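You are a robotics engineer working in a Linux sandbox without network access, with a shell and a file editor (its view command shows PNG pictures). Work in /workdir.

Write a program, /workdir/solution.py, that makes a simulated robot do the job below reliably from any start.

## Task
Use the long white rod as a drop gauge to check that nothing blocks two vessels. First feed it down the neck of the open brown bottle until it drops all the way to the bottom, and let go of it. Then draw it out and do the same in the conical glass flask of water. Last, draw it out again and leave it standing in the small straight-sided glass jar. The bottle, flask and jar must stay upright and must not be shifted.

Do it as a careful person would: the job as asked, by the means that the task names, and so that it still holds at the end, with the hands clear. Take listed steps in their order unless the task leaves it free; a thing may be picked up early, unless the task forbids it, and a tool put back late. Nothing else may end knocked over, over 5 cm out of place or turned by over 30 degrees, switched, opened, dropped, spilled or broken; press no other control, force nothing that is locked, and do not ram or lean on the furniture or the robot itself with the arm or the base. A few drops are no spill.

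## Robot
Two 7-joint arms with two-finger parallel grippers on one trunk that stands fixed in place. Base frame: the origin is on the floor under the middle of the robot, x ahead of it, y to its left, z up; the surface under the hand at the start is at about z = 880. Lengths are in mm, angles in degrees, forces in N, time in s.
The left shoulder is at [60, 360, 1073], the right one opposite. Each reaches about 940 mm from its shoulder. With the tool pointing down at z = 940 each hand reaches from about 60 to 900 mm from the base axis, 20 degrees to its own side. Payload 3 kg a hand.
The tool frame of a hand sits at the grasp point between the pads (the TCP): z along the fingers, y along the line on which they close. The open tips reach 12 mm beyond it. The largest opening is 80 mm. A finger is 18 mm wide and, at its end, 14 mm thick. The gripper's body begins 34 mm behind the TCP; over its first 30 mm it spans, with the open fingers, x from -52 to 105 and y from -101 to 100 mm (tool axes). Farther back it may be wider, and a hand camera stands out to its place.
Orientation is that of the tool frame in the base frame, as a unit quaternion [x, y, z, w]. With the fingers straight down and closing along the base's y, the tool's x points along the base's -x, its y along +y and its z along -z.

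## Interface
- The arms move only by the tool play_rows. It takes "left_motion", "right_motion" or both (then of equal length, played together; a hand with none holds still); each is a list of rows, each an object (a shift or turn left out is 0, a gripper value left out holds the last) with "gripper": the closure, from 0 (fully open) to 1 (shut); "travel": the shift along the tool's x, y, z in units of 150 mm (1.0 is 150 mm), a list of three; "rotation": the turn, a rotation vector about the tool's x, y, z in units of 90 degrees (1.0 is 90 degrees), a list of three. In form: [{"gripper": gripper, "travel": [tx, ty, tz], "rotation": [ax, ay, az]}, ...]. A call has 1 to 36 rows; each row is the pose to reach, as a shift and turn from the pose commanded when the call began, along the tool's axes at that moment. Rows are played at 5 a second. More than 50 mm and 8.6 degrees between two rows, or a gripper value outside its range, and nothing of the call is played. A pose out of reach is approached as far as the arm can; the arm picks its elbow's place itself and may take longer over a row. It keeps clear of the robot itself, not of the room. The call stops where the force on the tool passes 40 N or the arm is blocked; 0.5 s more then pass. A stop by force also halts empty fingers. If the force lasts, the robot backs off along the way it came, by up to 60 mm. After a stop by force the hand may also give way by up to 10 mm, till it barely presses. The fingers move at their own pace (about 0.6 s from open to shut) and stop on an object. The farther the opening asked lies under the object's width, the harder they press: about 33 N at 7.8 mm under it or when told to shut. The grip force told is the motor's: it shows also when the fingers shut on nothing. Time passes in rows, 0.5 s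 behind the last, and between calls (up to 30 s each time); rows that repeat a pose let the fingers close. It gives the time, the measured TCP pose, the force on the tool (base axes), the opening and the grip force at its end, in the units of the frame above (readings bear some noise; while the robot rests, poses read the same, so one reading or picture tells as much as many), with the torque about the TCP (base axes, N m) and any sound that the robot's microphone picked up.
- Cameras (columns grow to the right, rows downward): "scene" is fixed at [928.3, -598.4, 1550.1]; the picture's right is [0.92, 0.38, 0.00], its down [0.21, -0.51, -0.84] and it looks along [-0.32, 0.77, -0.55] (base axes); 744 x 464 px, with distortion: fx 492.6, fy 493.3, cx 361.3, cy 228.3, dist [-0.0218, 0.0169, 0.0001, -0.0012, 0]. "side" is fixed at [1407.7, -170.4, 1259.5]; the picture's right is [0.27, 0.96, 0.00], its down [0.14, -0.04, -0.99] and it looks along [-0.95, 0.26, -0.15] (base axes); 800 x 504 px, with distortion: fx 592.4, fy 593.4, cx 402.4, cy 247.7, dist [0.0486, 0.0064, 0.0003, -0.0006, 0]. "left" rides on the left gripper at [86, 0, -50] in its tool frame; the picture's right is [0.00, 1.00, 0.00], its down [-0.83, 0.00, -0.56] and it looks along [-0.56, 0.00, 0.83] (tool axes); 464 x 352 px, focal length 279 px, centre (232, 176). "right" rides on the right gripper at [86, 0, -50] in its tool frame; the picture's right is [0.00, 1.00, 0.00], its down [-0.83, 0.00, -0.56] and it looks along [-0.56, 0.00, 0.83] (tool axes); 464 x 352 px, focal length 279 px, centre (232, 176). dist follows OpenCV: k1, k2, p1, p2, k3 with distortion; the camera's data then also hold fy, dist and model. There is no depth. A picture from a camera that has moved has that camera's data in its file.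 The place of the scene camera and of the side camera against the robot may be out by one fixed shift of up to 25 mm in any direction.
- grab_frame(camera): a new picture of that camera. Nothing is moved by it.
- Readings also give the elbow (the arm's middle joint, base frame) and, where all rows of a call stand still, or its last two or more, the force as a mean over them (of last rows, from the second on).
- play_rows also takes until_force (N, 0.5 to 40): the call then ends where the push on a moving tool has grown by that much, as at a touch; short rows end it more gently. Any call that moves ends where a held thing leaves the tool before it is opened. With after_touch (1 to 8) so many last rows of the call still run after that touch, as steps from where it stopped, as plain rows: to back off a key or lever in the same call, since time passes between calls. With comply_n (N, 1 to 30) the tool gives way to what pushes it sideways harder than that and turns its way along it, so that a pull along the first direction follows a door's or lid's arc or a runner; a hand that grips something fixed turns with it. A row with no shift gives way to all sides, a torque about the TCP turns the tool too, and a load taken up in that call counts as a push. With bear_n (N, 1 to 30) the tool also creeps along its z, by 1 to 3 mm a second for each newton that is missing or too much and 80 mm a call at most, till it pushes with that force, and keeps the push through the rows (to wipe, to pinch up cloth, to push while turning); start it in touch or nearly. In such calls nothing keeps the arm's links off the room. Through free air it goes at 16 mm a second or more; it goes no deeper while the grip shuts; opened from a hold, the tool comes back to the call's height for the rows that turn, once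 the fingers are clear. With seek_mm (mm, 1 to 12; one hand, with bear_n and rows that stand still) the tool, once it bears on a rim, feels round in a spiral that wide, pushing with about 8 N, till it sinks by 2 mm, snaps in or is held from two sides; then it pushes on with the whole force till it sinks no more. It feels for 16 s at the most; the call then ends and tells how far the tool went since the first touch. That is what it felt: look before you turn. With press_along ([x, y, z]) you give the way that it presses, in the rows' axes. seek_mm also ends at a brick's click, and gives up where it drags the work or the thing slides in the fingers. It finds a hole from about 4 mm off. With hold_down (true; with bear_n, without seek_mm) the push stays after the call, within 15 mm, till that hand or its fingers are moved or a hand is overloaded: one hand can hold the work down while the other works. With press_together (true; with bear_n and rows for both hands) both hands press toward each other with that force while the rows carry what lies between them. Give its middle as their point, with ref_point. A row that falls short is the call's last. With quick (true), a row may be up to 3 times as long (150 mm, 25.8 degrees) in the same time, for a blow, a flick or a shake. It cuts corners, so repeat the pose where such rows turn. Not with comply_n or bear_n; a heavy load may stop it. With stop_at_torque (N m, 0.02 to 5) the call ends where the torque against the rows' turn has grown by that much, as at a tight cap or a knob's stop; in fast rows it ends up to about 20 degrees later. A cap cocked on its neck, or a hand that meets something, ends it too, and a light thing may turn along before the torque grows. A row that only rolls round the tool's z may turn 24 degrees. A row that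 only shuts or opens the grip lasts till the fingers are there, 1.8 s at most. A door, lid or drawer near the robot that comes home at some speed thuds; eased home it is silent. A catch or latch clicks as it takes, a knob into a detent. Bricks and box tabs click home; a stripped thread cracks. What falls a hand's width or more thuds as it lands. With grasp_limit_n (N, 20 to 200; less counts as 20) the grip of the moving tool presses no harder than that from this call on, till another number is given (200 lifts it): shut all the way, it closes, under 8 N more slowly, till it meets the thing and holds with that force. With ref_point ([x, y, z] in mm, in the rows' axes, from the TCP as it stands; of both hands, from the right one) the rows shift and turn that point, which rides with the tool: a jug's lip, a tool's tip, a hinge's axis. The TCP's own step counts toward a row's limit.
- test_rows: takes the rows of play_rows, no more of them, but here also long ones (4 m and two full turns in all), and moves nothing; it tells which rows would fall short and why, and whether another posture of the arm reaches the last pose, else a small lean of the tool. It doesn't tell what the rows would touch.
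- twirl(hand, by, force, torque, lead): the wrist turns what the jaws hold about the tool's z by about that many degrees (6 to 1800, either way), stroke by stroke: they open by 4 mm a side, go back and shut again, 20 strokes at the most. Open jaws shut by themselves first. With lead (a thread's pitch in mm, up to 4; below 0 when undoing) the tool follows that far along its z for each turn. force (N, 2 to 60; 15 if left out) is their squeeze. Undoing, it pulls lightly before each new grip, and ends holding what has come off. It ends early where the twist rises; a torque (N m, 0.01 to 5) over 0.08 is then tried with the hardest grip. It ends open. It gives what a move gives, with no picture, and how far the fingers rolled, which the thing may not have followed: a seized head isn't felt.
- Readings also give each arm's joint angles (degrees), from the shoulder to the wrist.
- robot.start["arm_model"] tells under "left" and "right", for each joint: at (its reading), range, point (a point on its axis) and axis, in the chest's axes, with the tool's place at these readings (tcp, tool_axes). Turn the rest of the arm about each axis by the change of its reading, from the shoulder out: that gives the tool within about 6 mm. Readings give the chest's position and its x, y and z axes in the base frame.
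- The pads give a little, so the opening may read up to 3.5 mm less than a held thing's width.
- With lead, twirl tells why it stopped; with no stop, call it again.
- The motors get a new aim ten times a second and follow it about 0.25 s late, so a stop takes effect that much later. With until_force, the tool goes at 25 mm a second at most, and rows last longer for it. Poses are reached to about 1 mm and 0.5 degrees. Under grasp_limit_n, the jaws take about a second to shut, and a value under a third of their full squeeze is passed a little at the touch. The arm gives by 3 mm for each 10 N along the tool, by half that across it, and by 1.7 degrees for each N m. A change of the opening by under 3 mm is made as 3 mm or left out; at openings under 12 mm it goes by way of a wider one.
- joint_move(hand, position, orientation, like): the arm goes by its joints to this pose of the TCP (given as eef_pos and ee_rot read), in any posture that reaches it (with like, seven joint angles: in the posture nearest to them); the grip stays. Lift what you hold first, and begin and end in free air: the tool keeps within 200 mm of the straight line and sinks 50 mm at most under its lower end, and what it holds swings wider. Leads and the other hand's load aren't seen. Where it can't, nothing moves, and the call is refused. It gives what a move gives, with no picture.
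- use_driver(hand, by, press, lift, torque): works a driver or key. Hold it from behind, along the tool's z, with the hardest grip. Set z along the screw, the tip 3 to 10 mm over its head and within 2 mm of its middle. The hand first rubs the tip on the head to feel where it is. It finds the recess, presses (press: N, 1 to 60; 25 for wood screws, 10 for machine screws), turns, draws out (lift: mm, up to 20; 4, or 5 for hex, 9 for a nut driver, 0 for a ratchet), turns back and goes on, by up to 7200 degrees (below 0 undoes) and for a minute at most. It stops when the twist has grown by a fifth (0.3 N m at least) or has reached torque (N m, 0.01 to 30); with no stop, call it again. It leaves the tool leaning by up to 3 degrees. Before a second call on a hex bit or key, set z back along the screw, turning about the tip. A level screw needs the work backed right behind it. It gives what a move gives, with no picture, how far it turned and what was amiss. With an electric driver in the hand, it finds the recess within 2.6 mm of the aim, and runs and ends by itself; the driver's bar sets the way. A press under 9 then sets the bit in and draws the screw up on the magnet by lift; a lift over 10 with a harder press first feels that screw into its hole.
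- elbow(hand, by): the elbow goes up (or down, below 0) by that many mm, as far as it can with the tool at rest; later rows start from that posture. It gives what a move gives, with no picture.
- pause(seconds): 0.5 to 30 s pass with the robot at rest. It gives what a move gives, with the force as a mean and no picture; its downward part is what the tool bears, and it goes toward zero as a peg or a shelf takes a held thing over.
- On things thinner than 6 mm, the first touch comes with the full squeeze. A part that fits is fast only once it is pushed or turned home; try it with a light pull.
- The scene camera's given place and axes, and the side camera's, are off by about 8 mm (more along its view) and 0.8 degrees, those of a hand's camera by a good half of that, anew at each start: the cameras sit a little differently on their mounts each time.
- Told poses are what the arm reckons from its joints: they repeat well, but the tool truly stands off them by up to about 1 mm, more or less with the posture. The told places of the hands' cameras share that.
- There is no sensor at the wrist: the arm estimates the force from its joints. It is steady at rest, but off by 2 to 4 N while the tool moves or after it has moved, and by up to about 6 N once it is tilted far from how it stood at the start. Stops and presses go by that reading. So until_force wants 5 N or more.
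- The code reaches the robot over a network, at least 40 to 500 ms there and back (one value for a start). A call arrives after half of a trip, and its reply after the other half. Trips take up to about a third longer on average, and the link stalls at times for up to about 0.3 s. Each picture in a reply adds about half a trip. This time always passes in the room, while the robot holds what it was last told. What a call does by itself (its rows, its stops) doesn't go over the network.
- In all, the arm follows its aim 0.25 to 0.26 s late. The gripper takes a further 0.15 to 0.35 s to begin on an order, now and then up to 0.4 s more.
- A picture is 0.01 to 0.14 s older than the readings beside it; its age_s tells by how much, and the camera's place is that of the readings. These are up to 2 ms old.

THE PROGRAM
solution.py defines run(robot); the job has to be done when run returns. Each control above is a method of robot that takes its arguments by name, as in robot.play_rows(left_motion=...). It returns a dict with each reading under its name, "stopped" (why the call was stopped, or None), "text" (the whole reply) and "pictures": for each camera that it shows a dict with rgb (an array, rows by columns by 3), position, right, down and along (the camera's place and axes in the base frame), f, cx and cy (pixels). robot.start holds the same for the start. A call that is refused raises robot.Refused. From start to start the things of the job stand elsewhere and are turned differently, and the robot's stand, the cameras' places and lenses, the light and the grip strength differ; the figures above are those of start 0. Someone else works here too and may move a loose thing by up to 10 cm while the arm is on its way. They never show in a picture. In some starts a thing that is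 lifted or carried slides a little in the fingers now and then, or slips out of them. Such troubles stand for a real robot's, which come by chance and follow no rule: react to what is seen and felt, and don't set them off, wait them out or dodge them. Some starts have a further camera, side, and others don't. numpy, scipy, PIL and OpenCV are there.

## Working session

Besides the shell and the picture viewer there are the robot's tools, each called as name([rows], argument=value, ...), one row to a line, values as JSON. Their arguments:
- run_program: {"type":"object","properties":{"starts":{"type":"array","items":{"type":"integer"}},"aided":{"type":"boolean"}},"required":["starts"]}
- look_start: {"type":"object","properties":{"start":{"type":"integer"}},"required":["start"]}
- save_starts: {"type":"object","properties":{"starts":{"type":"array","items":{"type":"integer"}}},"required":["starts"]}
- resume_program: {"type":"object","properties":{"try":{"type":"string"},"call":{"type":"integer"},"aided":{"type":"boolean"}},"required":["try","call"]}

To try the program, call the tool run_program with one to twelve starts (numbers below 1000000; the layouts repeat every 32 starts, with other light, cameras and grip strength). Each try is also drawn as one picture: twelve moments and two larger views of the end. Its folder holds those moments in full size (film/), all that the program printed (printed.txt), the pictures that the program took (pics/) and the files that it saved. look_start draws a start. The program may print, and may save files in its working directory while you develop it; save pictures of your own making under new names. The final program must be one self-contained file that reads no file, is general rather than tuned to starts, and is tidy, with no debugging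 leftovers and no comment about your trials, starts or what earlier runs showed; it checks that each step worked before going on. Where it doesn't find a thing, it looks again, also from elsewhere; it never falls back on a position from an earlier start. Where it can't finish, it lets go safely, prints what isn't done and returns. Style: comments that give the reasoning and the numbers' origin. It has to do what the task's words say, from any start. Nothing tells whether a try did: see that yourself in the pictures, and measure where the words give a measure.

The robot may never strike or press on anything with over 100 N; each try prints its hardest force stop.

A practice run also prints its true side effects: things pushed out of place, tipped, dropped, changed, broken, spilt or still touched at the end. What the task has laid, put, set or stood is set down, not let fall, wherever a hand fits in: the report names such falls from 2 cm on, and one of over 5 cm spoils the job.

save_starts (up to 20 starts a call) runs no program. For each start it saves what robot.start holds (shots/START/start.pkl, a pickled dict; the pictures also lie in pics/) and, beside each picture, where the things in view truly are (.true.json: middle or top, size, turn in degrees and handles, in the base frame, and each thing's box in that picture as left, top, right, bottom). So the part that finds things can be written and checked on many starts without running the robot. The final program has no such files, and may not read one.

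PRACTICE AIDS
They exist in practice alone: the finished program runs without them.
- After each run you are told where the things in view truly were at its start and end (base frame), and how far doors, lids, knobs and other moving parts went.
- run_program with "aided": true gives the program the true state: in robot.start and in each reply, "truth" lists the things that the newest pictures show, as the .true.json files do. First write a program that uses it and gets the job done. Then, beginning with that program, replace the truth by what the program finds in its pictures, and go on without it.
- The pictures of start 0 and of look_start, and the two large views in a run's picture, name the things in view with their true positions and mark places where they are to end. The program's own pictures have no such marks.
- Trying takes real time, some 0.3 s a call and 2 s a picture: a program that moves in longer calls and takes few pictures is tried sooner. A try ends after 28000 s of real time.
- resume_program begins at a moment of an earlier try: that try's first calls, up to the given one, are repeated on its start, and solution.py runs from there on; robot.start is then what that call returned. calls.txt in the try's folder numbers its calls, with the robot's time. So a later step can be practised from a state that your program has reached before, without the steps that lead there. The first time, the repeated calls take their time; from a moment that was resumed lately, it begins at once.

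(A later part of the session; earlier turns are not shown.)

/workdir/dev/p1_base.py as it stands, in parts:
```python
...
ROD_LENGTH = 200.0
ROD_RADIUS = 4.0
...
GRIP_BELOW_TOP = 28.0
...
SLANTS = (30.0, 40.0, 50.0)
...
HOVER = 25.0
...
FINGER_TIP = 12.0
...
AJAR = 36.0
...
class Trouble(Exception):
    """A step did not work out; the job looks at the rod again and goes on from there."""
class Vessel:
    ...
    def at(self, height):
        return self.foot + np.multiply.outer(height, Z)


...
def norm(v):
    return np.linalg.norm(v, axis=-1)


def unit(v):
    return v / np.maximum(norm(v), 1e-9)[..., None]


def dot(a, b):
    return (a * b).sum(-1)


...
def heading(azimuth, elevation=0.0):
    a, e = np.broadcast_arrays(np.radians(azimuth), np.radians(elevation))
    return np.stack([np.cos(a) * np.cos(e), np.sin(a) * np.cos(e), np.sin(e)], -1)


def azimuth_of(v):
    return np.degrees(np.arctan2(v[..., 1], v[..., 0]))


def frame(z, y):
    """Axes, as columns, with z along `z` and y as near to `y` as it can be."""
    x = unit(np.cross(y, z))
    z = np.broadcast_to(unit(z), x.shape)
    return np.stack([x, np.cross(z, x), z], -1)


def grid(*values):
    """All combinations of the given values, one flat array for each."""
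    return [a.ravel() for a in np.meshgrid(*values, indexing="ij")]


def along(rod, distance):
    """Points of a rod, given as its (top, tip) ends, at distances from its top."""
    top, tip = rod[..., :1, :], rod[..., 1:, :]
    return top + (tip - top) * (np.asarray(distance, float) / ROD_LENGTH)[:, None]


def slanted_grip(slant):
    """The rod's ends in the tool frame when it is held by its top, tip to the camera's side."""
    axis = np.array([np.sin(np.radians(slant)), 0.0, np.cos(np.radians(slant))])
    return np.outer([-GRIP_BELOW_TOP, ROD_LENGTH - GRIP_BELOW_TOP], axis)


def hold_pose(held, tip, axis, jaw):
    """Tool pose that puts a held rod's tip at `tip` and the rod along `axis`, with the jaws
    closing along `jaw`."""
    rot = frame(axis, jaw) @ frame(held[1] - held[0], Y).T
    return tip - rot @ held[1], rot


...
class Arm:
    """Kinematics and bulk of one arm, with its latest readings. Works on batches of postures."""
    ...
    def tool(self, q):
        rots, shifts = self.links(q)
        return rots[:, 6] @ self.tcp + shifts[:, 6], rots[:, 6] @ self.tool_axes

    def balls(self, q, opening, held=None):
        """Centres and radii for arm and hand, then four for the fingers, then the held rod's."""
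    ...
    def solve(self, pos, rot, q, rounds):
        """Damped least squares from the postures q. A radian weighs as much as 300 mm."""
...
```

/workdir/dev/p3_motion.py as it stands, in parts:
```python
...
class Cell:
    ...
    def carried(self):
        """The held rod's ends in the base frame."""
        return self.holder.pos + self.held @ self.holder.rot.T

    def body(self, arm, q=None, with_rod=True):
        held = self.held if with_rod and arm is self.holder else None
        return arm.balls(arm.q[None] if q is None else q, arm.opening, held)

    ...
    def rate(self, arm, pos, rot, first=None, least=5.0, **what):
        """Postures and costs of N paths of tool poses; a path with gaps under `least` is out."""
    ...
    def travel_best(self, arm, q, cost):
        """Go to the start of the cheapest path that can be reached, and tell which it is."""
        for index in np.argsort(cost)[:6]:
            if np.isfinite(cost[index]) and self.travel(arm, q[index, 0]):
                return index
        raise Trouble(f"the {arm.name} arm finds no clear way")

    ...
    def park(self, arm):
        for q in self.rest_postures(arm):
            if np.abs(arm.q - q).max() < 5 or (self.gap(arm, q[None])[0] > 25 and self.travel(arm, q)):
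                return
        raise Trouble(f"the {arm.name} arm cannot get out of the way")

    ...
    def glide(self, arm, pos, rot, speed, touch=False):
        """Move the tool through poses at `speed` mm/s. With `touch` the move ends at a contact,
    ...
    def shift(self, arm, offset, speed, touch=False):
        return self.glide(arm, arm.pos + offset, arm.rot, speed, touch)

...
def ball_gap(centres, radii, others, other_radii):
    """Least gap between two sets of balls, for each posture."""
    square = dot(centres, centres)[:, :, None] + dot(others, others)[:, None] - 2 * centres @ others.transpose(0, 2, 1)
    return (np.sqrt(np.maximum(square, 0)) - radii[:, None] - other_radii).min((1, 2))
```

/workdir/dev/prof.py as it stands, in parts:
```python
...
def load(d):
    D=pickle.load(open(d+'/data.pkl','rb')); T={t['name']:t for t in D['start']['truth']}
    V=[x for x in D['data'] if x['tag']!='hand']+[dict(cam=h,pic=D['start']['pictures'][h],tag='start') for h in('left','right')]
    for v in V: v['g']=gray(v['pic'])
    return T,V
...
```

```bash
cd /workdir; cat > dev/p5_job.py <<'E'


# ------------------------------------------------------------------------------- the job

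class Job(Lookout):
    """Picking up, passing over, feeding in and drawing out."""

    def headings(self, arm, vessel):
        """Directions in which a hand may point at a vessel, and a cost for each."""
        off = np.arange(-90.0, 91.0, 15.0)
        return azimuth_of(vessel.foot - arm.shoulder) + off, 0.4 * (off / 60) ** 2

    @staticmethod
    def stroke(vessel, lean_high, lean_low):
        """Tips and axes of the rod from over the mouth down to the bottom, its axis always
        through the middle of the neck. A lean is the sideways run for 1 mm of height."""
        share = np.linspace(0, 1, 5)[:, None]
        height = vessel.height + HOVER + share * (vessel.floor - vessel.height - HOVER)
        up = lean_high[:, None] + share * (lean_low - lean_high)[:, None] + Z
        return vessel.at(vessel.neck) + (height - vessel.neck) * up, -unit(up)

    @staticmethod
    def leaning_axis(vessel, tip, toward):
        """Axis of a rod that stands on `tip` and leans to within 3.5 mm of the rim, so that
        it has next to no way to fall, and falls to a known side."""
        return unit(tip - vessel.at(vessel.height) - (vessel.bore - ROD_RADIUS - 3.5) * toward)

    def feed_paths(self, arm, held, vessel):
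        """Ways to feed the rod in. Leaning it toward the hand gains reach, but narrows the neck."""
        directions, turn_cost = self.headings(arm, vessel)
        index, tilt = grid(np.arange(len(directions)), (3.0, 7.0, 11.0))
        azimuth = directions[index]
        lean = -heading(azimuth) * np.tan(np.radians(tilt))[:, None]
        tip, axis = self.stroke(vessel, lean, lean)
        last = self.leaning_axis(vessel, tip[:, -1], -heading(azimuth))
        tip, axis = np.hstack([tip, tip[:, -1:]]), np.hstack([axis, last[:, None]])
        q, cost = self.rate(arm, *hold_pose(held, tip, axis, heading(azimuth + 90)[:, None]),
                            opening=AJAR, rod=False, partner=False)
        # The other hand has to watch from the side, which is easier if it comes from there.
        across = heading(azimuth - azimuth_of(vessel.foot - self.other(arm).shoulder))[:, 0]
        return q, cost + turn_cost[index] + 0.12 * (tilt - 3) + 0.5 * across ** 2, azimuth, lean

    def feed_cost(self, arm, held, vessel):
        return self.feed_paths(arm, held, vessel)[1].min()

    def draw_poses(self, vessel, held, azimuth, tilt):
        """Tool poses for taking the standing rod: short of it, on it, and out of the vessel."""
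        top, tip = self.resting
        centred = (vessel.at(vessel.neck) - tip) * (1, 1, 0) / (vessel.neck - vessel.floor)
        lean = -heading(azimuth) * np.tan(np.radians(tilt))[:, None]
        tips, axes = self.stroke(vessel, lean, np.broadcast_to(centred, lean.shape))
        tips, axes = tips[:, [4, 4, 4, 3, 2, 1, 0]], axes[:, [4, 4, 4, 3, 2, 1, 0]]
        tips[:, :2], axes[:, :2] = tip, unit(tip - top)
        tips[:, 2] += 4 * Z
        pos, rot = hold_pose(held, tips, axes, heading(azimuth + 90)[:, None])
        pos[:, 0] -= 50 * rot[:, 0, :, 2]
        return pos, rot

    def draw_out(self, vessel, goal):
        """Take the rod out of `vessel`, if possible with a grip that also serves for `goal`."""
        plans = []
        onward = {(arm, slant): self.feed_cost(arm, slanted_grip(slant), goal)
                  for arm in self.arms for slant in SLANTS}
        passed_on = min(onward.values()) + 3
        for arm, slant in onward:
            directions, turn_cost = self.headings(arm, vessel)
            index, tilt = grid(np.arange(len(directions)), (0.0, 6.0, 11.0))
            q, cost = self.rate(arm, *self.draw_poses(vessel, slanted_grip(slant), directions[index], tilt),
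                                opening=AJAR, rod=False, partner=False)
            cost += turn_cost[index] + 0.08 * tilt + min(onward[arm, slant], passed_on)
            plans.append((cost, q, arm, slant, directions[index], tilt))
        cost, q, arm, slant, azimuth, tilt = min(plans, key=lambda plan: plan[0].min())
        self.park(self.other(arm))
        self.jaws(arm, AJAR)
        best = self.travel_best(arm, q, cost)
        self.confirm_standing(arm, vessel)
        pos, rot = (p[0] for p in self.draw_poses(vessel, slanted_grip(slant), azimuth[[best]], tilt[[best]]))
        if self.glide(arm, pos[:2], rot[:2], 25, touch=True):
            raise Trouble("the hand met something on its way to the rod")
        self.grip(arm, self.resting)
        self.glide(arm, pos[2], rot[2], 15)
        self.glide(arm, pos[3:], rot[3:], 50)

    def grip(self, arm, rod):
        """Shut the fingers on the rod, whose ends are `rod`."""
        self.jaws(arm, 0)
        # The pads give by up to 3.5 mm.
        if not ROD_RADIUS < arm.opening < 2 * ROD_RADIUS + 3:
            self.jaws(arm, AJAR)
            raise Trouble("the fingers did not close on the rod")
        held = (rod - arm.pos) @ arm.rot * (1, 0, 1)
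        self.holder, self.held, self.resting = arm, held[np.argsort(norm(held))], None

    def pick_poses(self, spot, way, tilt):
        """Tool poses high over, near over and on the lying rod. The finger's lower corner,
        9 mm off its middle, ends level with the rod's underside."""
        axis = unit(self.resting[1] - self.resting[0])
        jaw = unit(np.cross(Z, axis)) * way[:, None]
        down = unit(np.cross(np.cross(axis, -Z), axis))
        angle = np.radians(tilt)[:, None]
        rot = frame(down * np.cos(angle) + axis * np.sin(angle), jaw)
        low = (along(self.resting, spot) - rot[:, :, 2] * (FINGER_TIP - ROD_RADIUS)
               - down * (9 * np.abs(np.sin(angle)) + (FINGER_TIP - ROD_RADIUS) * 0 + ROD_RADIUS * (np.cos(angle) - 1)))
        return low[:, None] + np.outer((160, 70, 0), Z), np.repeat(rot[:, None], 3, 1)

    def pick_up(self, goal):
        """Pinch the lying rod off the bench, best with the hand that will not feed it."""
        spot, way, tilt = grid((25.0, 45, 70, 100, 130, 155, 175), (-1, 1), (0.0, -15, 15, -30, 30))
        feeding = {arm: min(self.feed_cost(arm, slanted_grip(s), goal) for s in SLANTS) for arm in self.arms}
        plans = []
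        for arm in self.arms:
            q, cost = self.rate(arm, *self.pick_poses(spot, way, tilt), opening=AJAR, rod=False, partner=False)
            # Nearer the middle the rod pries less at the pads, nearer an end it is easier to pass on.
            cost += np.abs(tilt) / 8 + ((np.abs(spot - ROD_LENGTH / 2) - 45) / 50) ** 2
            plans.append((cost + min(feeding[self.other(arm)], feeding[arm] + 3), q, arm))
        cost, q, arm = min(plans, key=lambda plan: plan[0].min())
        self.park(self.other(arm))
        self.jaws(arm, AJAR)
        best = [self.travel_best(arm, q, cost)]
        pos, rot = (p[0] for p in self.pick_poses(spot[best], way[best], tilt[best]))
        self.glide(arm, pos[1], rot[1], 100)
        self.confirm_lying(arm)
        pos, rot = (p[0] for p in self.pick_poses(spot[best], way[best], tilt[best]))
        # The tips pass the rod's middle by only 4 mm, so the bench is found by touch.
        if self.glide(arm, pos[2] + 7 * Z, rot[2], 25, touch=True):
            raise Trouble("the hand met something on its way down to the rod")
        if not self.shift(arm, -14 * Z, 5, touch=True):
            raise Trouble("the fingers did not find the bench")
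        self.shift(arm, 1.5 * Z, 5)
        self.grip(arm, self.resting)
        self.shift(arm, pos[0] - pos[2], 70)

    def pass_over(self, goal):
        """Give the rod to the other hand, which takes the free end with a grip fit for `goal`."""
        giver, taker = self.holder, self.other(self.holder)
        slant = min(SLANTS, key=lambda s: (self.feed_cost(taker, slanted_grip(s), goal), abs(s - 40)))
        grip = slanted_grip(slant)
        # Meeting places are drawn between the vessels, so that there is bench under them.
        count = 500
        shares = self.random.dirichlet(np.ones(len(self.on_bench)) / 2, count)
        middle = shares @ self.on_bench + np.outer(self.random.uniform(190, 300, count), Z)
        axis = heading(azimuth_of(taker.shoulder - giver.shoulder) + self.random.uniform(-50, 50, count),
                       self.random.uniform(-25, 25, count))
        jaws = unit(np.cross(axis, self.random.normal(size=(6, count, 3))))

        def taking(rod_top, rod_axis, jaw):
            pos, rot = hold_pose(grip, rod_top, -rod_axis, jaw)
            return np.stack([pos - 50 * rot[..., 2], pos], -2), np.stack([rot, rot], -3)

        def best_roll(arm, pos, rot):
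            q, cost = self.rate(arm, pos.reshape(-1, *pos.shape[2:]), rot.reshape(-1, *rot.shape[2:]),
                                opening=AJAR, rod=False, partner=False)
            roll = cost.reshape(-1, count).argmin(0)
            pick = roll * count + np.arange(count)
            return q[pick], cost[pick], roll

        half = axis * ROD_LENGTH / 2
        pos, rot = hold_pose(self.held, middle + half, axis, jaws[:3])
        q_give, cost, _ = best_roll(giver, np.stack([pos, pos - 50 * rot[..., 2]], -2), np.stack([rot, rot], -3))
        q_take, take_cost, roll = best_roll(taker, *taking(middle - half, axis, jaws[3:]))
        apart = np.minimum.reduce([ball_gap(*giver.balls(q_give[:, i], AJAR), *taker.balls(q_take[:, k], AJAR))
                                   for i, k in ((0, 0), (0, 1), (1, 1))])
        cost += take_cost + np.where(apart < 20, np.inf, np.maximum(0, 1 - apart / 70)) + (middle[:, 2] - self.bench) / 200
        self.park(taker)
        best = self.travel_best(giver, q_give, cost)
        jaw = jaws[3 + roll[best], best]
        self.check_held()
        self.jaws(taker, AJAR)
        top, tip = self.carried()
        pos, rot = taking(top, unit(tip - top), jaw)
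        self.travel_best(taker, *self.rate(taker, pos[None, :1], rot[None, :1], q_take[best, 0]))
        self.confirm_held(taker)
        top, tip = self.carried()
        if self.glide(taker, *taking(top, unit(tip - top), jaw), 25, touch=True):
            raise Trouble("the hands met on the way to the rod")
        self.grip(taker, self.carried())
        self.jaws(giver, AJAR)
        self.shift(giver, -50 * giver.rot[:, 2], 50)
        self.park(giver)

    def grip_suits(self, vessel):
        """Whether the holder can feed the rod as it has it now, with no better offer from the
        other hand."""
        axis = unit(self.held[1] - self.held[0])
        below_top = -self.held[0] @ axis
        if not (20 < np.degrees(np.arctan2(axis[0], axis[2])) < 62 and 12 < below_top < GRIP_BELOW_TOP + 8):
            return False
        own = self.feed_cost(self.holder, self.held, vessel)
        other = min(self.feed_cost(self.other(self.holder), slanted_grip(s), vessel) for s in SLANTS)
        return np.isfinite(own) and own < other + 4

    def feed(self, vessel):
        """Feed the held rod down to the vessel's bottom and let go of it."""
        arm = self.holder
        self.park(self.other(arm))
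        q, cost, azimuth, lean = self.feed_paths(arm, self.held, vessel)
        best = self.travel_best(arm, q, cost)
        azimuth, lean, jaw = azimuth[best], lean[[best]], heading(azimuth[best] + 90)
        self.check_held(vessel)
        tip, axis = (p[0] for p in self.stroke(vessel, lean, lean))
        self.glide(arm, *hold_pose(self.held, tip[0], axis[0], jaw), 40)
        if self.glide(arm, *hold_pose(self.held, tip[-1] + 8 * Z, axis[-1], jaw), 25, touch=True):
            raise Trouble(f"the rod met something above the bottom of the {vessel.name}")
        if not self.shift(arm, -18 * Z, 5, touch=True):
            raise Trouble(f"the rod did not reach the bottom of the {vessel.name}")
        self.shift(arm, 2 * Z, 5)
        tip = self.carried()[1]
        self.glide(arm, *hold_pose(self.held, tip, self.leaning_axis(vessel, tip, -heading(azimuth)), jaw), 20)
        self.resting, self.holder = self.carried(), None
        self.jaws(arm, AJAR)
        self.shift(arm, -50 * arm.rot[:, 2], 50)

    def work(self):
        self.survey()
        source = None
        for vessel in self.vessels:
            if source is None:
                self.pick_up(vessel)
            else:
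                self.draw_out(source, vessel)
            for _ in range(3):
                if self.grip_suits(vessel):
                    break
                self.pass_over(vessel)
            self.feed(vessel)
            self.look_standing(vessel)
            source = vessel
        for arm in self.arms:
            self.park(arm)
E
cat > dev/p4_stub.py <<'E'


class Lookout(Cell):
    def __init__(self, robot):
        super().__init__(robot)
        self.mount = {}
        for arm in self.arms:
            pic = robot.start["pictures"][arm.name]
            self.mount[arm] = ((pic["position"] - arm.pos) @ arm.rot,
                               arm.rot.T @ np.stack([pic["right"], pic["down"], pic["along"]], 1))

    def truth(self, name):
        return self.robot.truth[name]

    def grab(self, arm, tag):
        self.robot.tag = tag
        self.call("grab_frame", camera=arm.name)

    def look(self, arms, points, distance, wish, tag):
        target = (points.min(0) + points.max(0)) / 2
        azimuth, elevation, far, roll = grid(np.arange(0, 360, 15.0), (15.0, 30, 45, 60, 75),
                                             (1.0, 1.25, 1.6, 2.1), (0.0, -50, 50))
        sight = heading(azimuth, -elevation)
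        eye = target - (distance * far)[:, None] * sight
        right = heading(azimuth + 90)
        down = np.cross(sight, right)
        axes = frame(sight, down * np.cos(np.radians(roll))[:, None] + right * np.sin(np.radians(roll))[:, None])
        base = wish(azimuth, elevation) + 2.5 * (far - 1) + np.abs(roll) / 150
        plans = []
        for arm in arms:
            rot = axes @ self.mount[arm][1].T
            pos = eye - rot @ self.mount[arm][0]
            centres, radii = self.body(self.other(arm), with_rod=False)
            centres, radii = centres[0, :-4], radii[:-4]
            ray = points[None] - eye[:, None]
            share = np.clip(np.einsum("npk,nbk->npb", ray, centres[None] - eye[:, None]) / dot(ray, ray)[..., None], 0, 1)
            miss = norm(eye[:, None, None] + share[..., None] * ray[:, :, None] - centres) - radii
            cost = base + 8 * (miss.min(2) < 0).mean(1)
            cost[norm(pos - 207 * rot[:, :, 2] - arm.shoulder) > 800] = np.inf
            few = np.argsort(cost)[:250]
            q, strain = self.rate(arm, pos[few, None], rot[few, None], least=25)
            plans.append((cost[few] + strain + norm(q[:, 0] - arm.q) / 200, q, arm))
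        cost, q, arm = min(plans, key=lambda plan: plan[0].min())
        self.travel_best(arm, q, cost)
        self.grab(arm, tag)
        return arm

    def true_rod(self):
        t = self.truth("white stirring rod")
        a, b = np.radians(t["yaw"] - 90), np.radians(t["tilt"])
        d = np.array([np.cos(a) * np.sin(b), np.sin(a) * np.sin(b), np.cos(b)])
        return np.array(t["centre"]) + np.outer((100, -100), d)

    def survey(self):
        for v, n in zip(self.vessels, ("lab bottle", "conical flask", "rod jar")):
            v.foot = np.array(self.truth(n)["centre"][:2] + [880.0])
        self.resting = self.true_rod()
        self.on_bench = np.array([v.foot for v in self.vessels] + [self.resting.mean(0)])

    def refresh(self):
        for v, n in zip(self.vessels, ("lab bottle", "conical flask", "rod jar")):
            v.foot = np.array(self.truth(n)["centre"][:2] + [880.0])

    def confirm_lying(self, arm):
        self.grab(arm, "confirm_lying")
        r = self.true_rod()
        self.resting = r if norm(r[0] - self.resting[0]) < norm(r[1] - self.resting[0]) else r[::-1]

    def confirm_standing(self, arm, vessel):
        self.grab(arm, "confirm_standing")

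    def confirm_held(self, arm):
        self.grab(arm, "confirm_held")

    def check_held(self, vessel=None):
        points = along(self.carried(), (60, 130, 200))
        if vessel:
            points = np.vstack([points, vessel.at(np.array([0, vessel.height]))])
        jaw = self.holder.rot[:, 1]
        self.look([self.other(self.holder)], points, 380 if vessel else 260,
                  lambda az, el: 5 * (1 - (heading(az, -el) @ jaw) ** 2) + (((el - 25) / 30) ** 2 if vessel else 0), "check_held")
        self.grab(self.holder, "own")
        self.refresh()

    def look_standing(self, vessel):
        points = np.vstack([along(self.resting, (0, 60)), vessel.at(np.array([20.0]))])
        a = self.look(self.arms, points, 240, lambda az, el: ((el - 30) / 20) ** 2, "standing")
        first = azimuth_of(vessel.foot - a.pos)
        self.look(self.arms, points, 240, lambda az, el: ((el - 30) / 20) ** 2 + 5 * heading(az - first)[:, 0] ** 2, "standing")
        c = np.array(self.truth("white stirring rod")["centre"])
        tip = self.resting[1].copy(); tip[2] = vessel.foot[2] + vessel.floor
        self.resting = np.array([tip + unit(c - tip) * 200, tip])
E
cat > dev/rec.py <<'E'
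import pickle,numpy as np,traceback,time
class Rec:
    """Records all calls of a try."""
    def __init__(s,robot):
        s.r=robot; s.start=robot.start; s.Refused=robot.Refused; s.log=[]; s.tag=''; s.truth={}; s.job=None
        s.note(robot.start); s.f=open('trace.txt','w'); s.clock=0
    def note(s,rep):
        for t in rep.get('truth',[]) or []: s.truth[t['name']]=t
    def __getattr__(s,name):
        def call(**kw):
            import sys
            fr=sys._getframe(1); names=[]
            while fr:
                names.append(fr.f_code.co_name); fr=fr.f_back
            where='<'.join(n for n in names[1:6] if n not in('call','run','work','<module>'))
            try: rep=getattr(s.r,name)(**kw)
            except s.r.Refused as e:
                s.f.write(f'{len(s.log)+1} {name} {where} REFUSED {e}\n'); s.f.flush(); s.log.append(dict(name=name,kw=kw,rep=None,where=where)); raise
            s.note(rep); j=s.job
            s.clock=rep.get('clock',s.clock)
            e=dict(name=name,kw=kw,rep=rep,tag=s.tag,where=where,truth=dict(s.truth))
            if j is not None:
                e['state']=dict(holder=j.holder and j.holder.name,held=None if j.held is None else j.held.copy(),resting=None if j.resting is None else j.resting.copy(),feet=[None if v.foot is None else v.foot.copy() for v in j.vessels],arms={a.name:(a.pos.copy(),a.rot.copy(),a.q.copy(),a.opening) for a in j.arms})
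            s.log.append(e)
            h=kw.get('hand') or kw.get('camera') or ('left' if 'left_motion' in kw else 'right')
            line=f"{len(s.log)} {s.clock} {name} {h} {where} {rep.get('stopped') or ''}"
            if h+'_eef_pos' in rep: line+=f" p={rep[h+'_eef_pos']} F={rep[h+'_force']} o={rep[h+'_opening']} g={rep[h+'_gripper_force']} q={[round(a) for a in rep[h+'_joint angles']]}"
            for k in rep:
                if 'sound' in k or 'hear' in k: line+=f' {k}={rep[k]}'
            t=[t for t in rep.get('truth',[]) if 'stirring' in t['name']]
            if t:
                t=t[0]; line+=f" ROD {t['centre']} {t['yaw']} {t['tilt']}"
                if j is not None and j.holder is not None and j.holder.name+'_eef_pos' in rep:
                    from scipy.spatial.transform import Rotation as R
                    n=j.holder.name; inhand=(np.array(t['centre'])-rep[n+'_eef_pos'])@R.from_quat(rep[n+'_ee_rot']).as_matrix()
                    line+=f" inhand_err={(inhand-j.held.mean(0)).round(1)}"
            s.f.write(line+'\n'); s.f.flush()
            return rep
        return call
    def save(s):
        pickle.dump(dict(start=s.start,log=s.log),open('log.pkl','wb'))
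E
cat > dev/dev_tail.py <<'E'


def run(robot):
    import sys, traceback
    sys.path.insert(0, '/workdir/dev')
    from rec import Rec
    rec = Rec(robot)
    job = Job(rec)
    rec.job = job
    try:
        job.work()
    except Exception:
        print(traceback.format_exc()[-700:])
    rec.save()
E
cat dev/p1_base.py dev/p3_motion.py dev/p4_stub.py dev/p5_job.py dev/dev_tail.py > solution.py
cat > dev/fake.py <<'E'
"""Kinematic stand-in for the robot, to try the planner offline."""
import sys,pickle,json,glob,time,numpy as np,importlib
sys.path.insert(0,'/workdir')
from scipy.spatial.transform import Rotation as R
class Refused(Exception): pass
class Fake:
    Refused=Refused
    def __init__(s,n,S):
        s.start=pickle.load(open(f'/workdir/shots/{n}/start.pkl','rb')); s.truth={}
        for f in glob.glob(f'/workdir/shots/{n}/pics/*.true.json'):
            for t in json.load(open(f))['things']: s.truth[t['name']]=t
        s.st={k:v for k,v in s.start.items() if k.startswith(('left_','right_'))}; s.st['stopped']=None
        s.arm={h:S.Arm(h,s.start) for h in('left','right')}; s.n=0; s.job=None; s.minq4=999; s.ev=[]
    def set(s,h,q):
        p,r=s.arm[h].tool(np.array([q])); s.st[h+'_eef_pos']=p[0]; s.st[h+'_ee_rot']=R.from_matrix(r[0]).as_quat(); s.st[h+'_joint angles']=q; s.minq4=min(s.minq4,q[3])
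    def joint_move(s,hand,like,**k): s.n+=1; s.set(hand,np.array(like)); return dict(s.st)
    def grab_frame(s,camera): s.n+=1; return {}
    def play_rows(s,until_force=None,**k):
        s.n+=1; (n,rows),=k.items(); h=n[:-7]; p0=np.array(s.st[h+'_eef_pos']); r0=R.from_quat(s.st[h+'_ee_rot']); stop=None
        for row in rows:
            if 'gripper' in row: s.st[h+'_opening']=max(7,80*(1-row['gripper'])); continue
            p=p0+r0.apply(np.array(row['travel'])*150); r=(r0*R.from_rotvec(np.array(row['rotation'])*90,degrees=True)).as_matrix()
            q,ok=s.arm[h].solve(p[None],r[None],np.array([s.st[h+'_joint angles']]),20)
            if not ok[0]: s.ev.append('short')
            s.set(h,q[0]); j=s.job
            if until_force:
                if j.holder is j.arms[h=='right']:
                    tip=p+r@j.held[1]; v=min(j.vessels,key=lambda v:np.linalg.norm((v.foot-tip)[:2]))
                    if tip[2]<880+v.floor-1: stop='touch'; break
                elif (p+r@[0,0,12])[2]-9*abs(r[2,0])<879: stop='touch'; break
        j=s.job
        if j.holder: s.truth['white stirring rod']['centre']=(np.array(s.st[j.holder.name+'_eef_pos'])+R.from_quat(s.st[j.holder.name+'_ee_rot']).apply(j.held.mean(0))).tolist()
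        return dict(s.st,stopped=stop)
if __name__=='__main__':
    import solution as S, traceback
    for n in map(int,sys.argv[1:]):
        f=Fake(n,S); j=S.Job(f); f.job=j; t=time.time(); ev=f.ev
        for name in('pass_over','feed','draw_out','pick_up'):
            def wrap(fn,name):
                def g(*a):
                    fn(*a); ev.append(name[:4]+':'+(j.holder.name[0]+str(round(np.degrees(np.arctan2(*(j.held[1]-j.held[0])[[0,2]])))) if j.holder else ''))
                return g
            setattr(j,name,wrap(getattr(j,name),name))
        tb=j.travel_best
        def tbw(arm,q,cost):
            i=tb(arm,q,cost); ev.append(f'{cost[i]:.1f}'+('' if i==cost.argmin() else '*')); return i
        j.travel_best=tbw
        try: j.work(); res='ok'
        except S.Trouble as e: res='TROUBLE '+str(e)+' '+'<'.join(x.name for x in traceback.extract_tb(e.__traceback__)[1:])
        print(n,res,f.n,round(time.time()-t),round(f.minq4),' '.join(ev),flush=True)
E
export OMP_NUM_THREADS=1 OPENBLAS_NUM_THREADS=1; python3 dev/fake.py 0 1 18 25
```

```text
0 ok 103 8 57 0.2 pick:r-90 1.2 1.4 1.9 pass:l30 0.2 1.2 feed: 0.2 0.8 3.9 draw:l30 1.4 1.4 0.9 pass:r50 0.9 1.4 feed: 0.2 1.5 1.5 draw:r50 0.8 1.8 feed: 0.3 0.6
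1 ok 88 5 58 0.9 pick:r90 2.4 1.7 2.4 pass:l30 0.2 1.2 feed: 0.1 1.4 0.8 draw:l40 0.8 1.1 feed: 0.2 0.7 0.5 draw:r30 0.0 1.5 feed: 0.2 0.7
18 ok 109 8 58 4.5 pick:l90 1.9 2.6 1.4 pass:r40 1.4 0.9 1.8 pass:l30 0.4 4.2 feed: 0.1 0.9 0.9 draw:l30 0.9 2.3 feed: 0.2 1.1 3.1 draw:l40 2.5 2.8 feed: 0.4 0.8
25 ok 102 8 49 0.7 pick:r-90 1.4 0.4 0.8 pass:l50 0.7 1.4 feed: 0.2 1.6 5.0 draw:l50 1.5 3.1 1.0 pass:r50 1.5 1.3 feed: 0.3 1.5 1.9 draw:r50 0.6 0.9 feed: 0.5 0.5
```

```bash
cd /workdir; export OMP_NUM_THREADS=1 OPENBLAS_NUM_THREADS=1; (python3 dev/fake.py $(seq 2 2 31) > /tmp/a.txt &  python3 dev/fake.py $(seq 3 2 31) > /tmp/b.txt; wait); cat /tmp/a.txt /tmp/b.txt | sort -n
```

```text
2 ok 89 6 61 0.2 pick:r90 2.1 2.2 1.9 pass:l30 0.2 1.2 feed: 0.1 0.8 0.8 draw:l40 0.8 1.2 feed: 0.2 0.7 0.8 draw:l40 0.1 1.1 feed: 0.2 0.6
3 ok 89 6 58 0.3 pick:r90 2.0 2.2 1.9 pass:l30 0.2 1.2 feed: 0.1 1.6 0.9 draw:l50 0.8 1.2 feed: 0.2 0.8 1.3 draw:l40 0.1 1.1 feed: 0.2 0.7
4 ok 90 7 61 0.2 pick:r90 2.0 2.1 1.9 pass:l30 0.2 1.1 feed: 0.2 0.7 0.8 draw:r40 0.8 1.1 feed: 0.2 0.7 1.6 draw:l40 0.6 2.5 feed: 0.5 1.3
5 ok 90 6 58 0.2 pick:r90 2.0 2.2 1.9 pass:l30 0.2 1.1 feed: 0.1 0.7 0.8 draw:r50 0.8 1.2 feed: 0.2 0.9 1.7 draw:l40 0.6 2.1 feed: 0.5 1.0
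6 ok 89 6 58 0.3 pick:r90 2.7 2.2 1.5 pass:l50 0.2 1.3 feed: 0.2 1.0 0.9 draw:l50 0.8 1.2 feed: 0.2 0.8 0.8 draw:l40 0.2 1.2 feed: 0.2 0.7
7 ok 92 6 61 0.2 pick:r90 2.0 2.2 1.9 pass:l30 0.2 1.1 feed: 0.1 0.7 0.8 draw:l40 0.7 1.2 feed: 0.2 0.7 0.8 draw:r30 0.2 1.2 feed: 0.3 0.5
8 ok 92 7 49 0.2 pick:r90 2.0 2.2 1.9 pass:l30 0.2 1.1 feed: 0.2 0.8 1.8 draw:l50 1.6 1.4 feed: 0.2 1.5 1.6 draw:l50 0.5 1.4 feed: 0.4 0.6
9 ok 102 8 61 0.4 pick:l90 2.5 3.1 1.1 pass:r50 0.3 1.3 feed: 0.2 1.5 4.3 draw:r50 1.3 0.6 1.8 pass:l30 0.8 1.1 feed: 0.1 0.8 0.7 draw:l30 0.1 1.5 feed: 0.2 0.7
10 ok 91 6 54 0.4 pick:l90 2.6 3.1 1.5 pass:r50 0.3 1.3 feed: 0.2 1.5 1.1 draw:r50 0.8 1.2 feed: 0.2 0.8 0.7 draw:l40 0.2 1.1 feed: 0.2 0.7
11 ok 89 6 54 0.2 pick:r-90 1.2 1.4 1.9 pass:l30 0.2 1.1 feed: 0.1 0.7 0.9 draw:r50 0.8 1.3 feed: 0.2 1.3 1.3 draw:r30 0.2 1.2 feed: 0.2 0.7
12 ok 90 6 53 0.7 pick:r90 2.5 1.7 1.5 pass:l50 0.6 1.6 feed: 0.2 1.5 1.3 draw:l50 0.8 1.2 feed: 0.2 0.7 1.0 draw:l40 0.3 1.5 feed: 0.3 0.9
13 ok 90 6 63 0.2 pick:r90 2.0 2.2 1.9 pass:l30 0.2 1.1 feed: 0.1 0.7 0.7 draw:l30 0.7 1.6 feed: 0.1 0.6 0.7 draw:l30 0.0 1.8 feed: 0.2 0.7
14 ok 89 6 58 0.4 pick:r90 2.4 1.7 2.4 pass:l30 0.2 1.1 feed: 0.2 0.8 0.8 draw:l30 0.7 1.1 feed: 0.1 0.7 0.6 draw:r30 0.1 1.4 feed: 0.3 0.7
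15 ok 90 6 54 0.3 pick:r90 2.4 1.7 1.5 pass:l50 0.2 1.2 feed: 0.2 0.7 1.5 draw:l50 1.5 1.4 feed: 0.2 1.5 2.3 draw:l50 0.8 2.0 feed: 0.6 0.5
16 ok 93 6 61 0.3 pick:r-90 1.2 1.3 1.9 pass:l30 0.2 1.2 feed: 0.1 1.4 0.8 draw:l30 0.8 1.1 feed: 0.1 0.8 0.7 draw:l30 0.1 1.4 feed: 0.2 0.7
17 ok 91 6 59 0.3 pick:r-90 1.4 0.4 0.8 pass:l50 0.2 1.3 feed: 0.2 1.0 1.4 draw:r50 0.8 1.2 feed: 0.3 0.9 1.7 draw:r40 0.6 1.0 feed: 0.5 0.5
18 ok 109 8 58 4.5 pick:l90 1.9 2.6 1.4 pass:r40 1.4 0.9 1.8 pass:l30 0.4 4.2 feed: 0.1 0.9 0.9 draw:l30 0.9 2.3 feed: 0.2 1.1 3.1 draw:l40 2.5 2.8 feed: 0.4 0.8
19 ok 91 6 55 0.2 pick:r90 2.0 2.2 1.9 pass:l30 0.2 1.2 feed: 0.2 0.7 2.3 draw:l50 1.7 1.3 feed: 0.3 1.6 2.3 draw:l50 0.6 2.0 feed: 0.5 1.6
20 ok 91 6 63 0.2 pick:r90 2.0 2.2 1.9 pass:l30 0.2 1.2 feed: 0.1 1.1 0.8 draw:l30 0.8 1.1 feed: 0.1 0.9 1.3 draw:r50 0.7 1.0 feed: 0.4 0.5
21 ok 88 5 64 0.2 pick:r90 2.0 2.1 1.9 pass:l30 0.2 1.1 feed: 0.1 0.8 0.8 draw:l40 0.8 1.2 feed: 0.2 0.7 0.7 draw:l30 0.1 1.5 feed: 0.2 0.9
22 ok 91 5 59 0.3 pick:r-90 1.4 3.4 1.4 pass:l40 0.2 1.1 feed: 0.2 1.0 0.8 draw:l50 0.8 1.2 feed: 0.2 0.7 0.7 draw:r30 0.2 1.2 feed: 0.2 0.7
23 ok 90 6 53 0.2 pick:r90 2.0 1.9 1.9 pass:l30 0.2 1.2 feed: 0.2 0.8 0.7 draw:l30 0.7 1.3 feed: 0.1 0.7 0.7 draw:l30 0.1 1.4 feed: 0.2 1.0
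24 ok 89 5 61 0.2 pick:r90 2.1 2.1 2.0 pass:l30 0.1 1.1 feed: 0.1 0.7 0.8 draw:r30 0.8 1.1 feed: 0.1 0.7 1.0 draw:l30 0.0 2.0 feed: 0.2 0.9
25 ok 102 7 49 0.7 pick:r-90 1.4 0.4 0.8 pass:l50 0.7 1.4 feed: 0.2 1.6 5.0 draw:l50 1.5 3.1 1.0 pass:r50 1.5 1.3 feed: 0.3 1.5 1.9 draw:r50 0.6 0.9 feed: 0.5 0.5
26 ok 91 5 56 0.2 pick:r90 2.0 1.5 1.9 pass:l30 0.2 1.2 feed: 0.2 0.9 1.0 draw:l40 1.0 1.2 feed: 0.1 0.7 1.1 draw:r30 0.5 1.1 feed: 0.3 0.7
27 ok 90 5 58 0.3 pick:r90 2.0 2.2 1.9 pass:l30 0.2 1.3 feed: 0.1 1.5 0.8 draw:l40 0.8 1.2 feed: 0.2 0.8 0.8 draw:l40 0.2 1.1 feed: 0.2 0.7
28 ok 89 5 64 0.2 pick:r90 2.0 2.1 1.9 pass:l30 0.2 1.1 feed: 0.1 0.7 0.9 draw:r50 0.8 1.2 feed: 0.2 0.8 1.0 draw:r30 0.4 1.8 feed: 0.3 0.8
29 ok 88 5 80 0.2 pick:r-90 1.5 1.8 1.9 pass:l30 0.1 1.1 feed: 0.1 0.8 0.7 draw:l40 0.6 1.6 feed: 0.2 0.8 0.6 draw:r30 0.1 1.2 feed: 0.2 0.7
30 ok 89 5 62 0.2 pick:r90 2.0 2.2 1.9 pass:l30 0.2 1.2 feed: 0.1 0.9 0.8 draw:l40 0.8 1.1 feed: 0.2 0.7 1.1 draw:l30 0.0 2.1 feed: 0.2 0.9
31 ok 91 6 55 0.2 pick:r-90 1.2 1.3 1.9 pass:l30 0.1 1.2 feed: 0.2 0.7 0.9 draw:r50 0.8 1.2 feed: 0.3 0.8 1.6 draw:r50 0.8 1.9 feed: 0.2 0.6
```

run_program(starts=[0,7,25], aided=true)

```text
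start 0: the program ran to its end; ended at 20 s after 10 calls; force stops 0; side effects: none; picture: runs/006_start0/film.png
truly, at the start (base frame, mm): white stirring rod middle [670.0, 103.0, 884.0], turned -30.0 degrees; lab bottle middle [730.0, 310.0, 948.0], turned -31.0 degrees; conical flask middle [905.0, -135.0, 952.0], turned 97.0 degrees; rod jar middle [494.0, 37.0, 935.0], turned 158.0 degrees
truly, at the end (base frame, mm): white stirring rod middle [667.0, 101.0, 884.0], turned -30.0 degrees; lab bottle middle [730.0, 310.0, 948.0], turned -31.0 degrees; conical flask middle [905.0, -135.0, 952.0], turned 97.0 degrees; rod jar middle [494.0, 37.0, 935.0], turned 158.0 degrees; marker pen middle [834.0, -153.0, 889.0], turned -90.0 degrees
solution.py", line 791, in run
    job.work()
    ~~~~~~~~^^
  File "solution.py", line 769, in work
    self.pick_up(vessel)
    ~~~~~~~~~~~~^^^^^^^^
  File "solution.py", line 682, in pick_up
    self.shift(arm, pos[0] - pos[2], 70)
    ~~~~~~~~~~^^^^^^^^^^^^^^^^^^^^^^^^^^
  File "solution.py", line 449, in shift
    return self.glide(arm, arm.pos + offset, arm.rot, speed, touch)
           ~~~~~~~~~~^^^^^^^^^^^^^^^^^^^^^^^^^^^^^^^^^^^^^^^^^^^^^^
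  File "solution.py", line 445, in glide
    self.check(arm, reply)
    ~~~~~~~~~~^^^^^^^^^^^^
  File "solution.py", line 421, in check
    raise Trouble("the rod slipped out of the fingers")
<run_path>.Trouble: the rod slipped out of the fingers

start 7: the program ran to its end; ended at 183 s after 92 calls; force stops 0; side effects: none; picture: runs/006_start7/film.png
truly, at the start (base frame, mm): white stirring rod middle [620.0, 53.0, 884.0], turned -30.0 degrees; lab bottle middle [717.0, 233.0, 948.0], turned 165.0 degrees; conical flask middle [695.0, -212.0, 952.0], turned 1.0 degrees; rod jar middle [592.0, -261.0, 935.0], turned 9.0 degrees
truly, at the end (base frame, mm): white stirring rod middle [572.0, -264.0, 979.0], turned 49.0 degrees; lab bottle middle [717.0, 233.0, 948.0], turned 165.0 degrees; conical flask middle [695.0, -211.0, 952.0], turned 1.0 degrees; rod jar middle [592.0, -261.0, 935.0], turned 10.0 degrees

start 25: the program ran to its end; ended at 199 s after 102 calls; force stops 0; side effects: none; picture: runs/006_start25/film.png
truly, at the start (base frame, mm): white stirring rod middle [670.0, 3.0, 884.0], turned -30.0 degrees; lab bottle middle [924.0, 99.0, 948.0], turned 41.0 degrees; conical flask middle [918.0, -53.0, 952.0], turned 8.0 degrees; rod jar middle [804.0, 11.0, 935.0], turned -122.0 degrees
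truly, at the end (base frame, mm): white stirring rod middle [791.0, -10.0, 985.0], turned 104.0 degrees; lab bottle middle [924.0, 99.0, 948.0], turned 41.0 degrees; conical flask middle [918.0, -53.0, 952.0], turned 8.0 degrees; rod jar middle [804.0, 11.0, 935.0], turned -122.0 degrees
```

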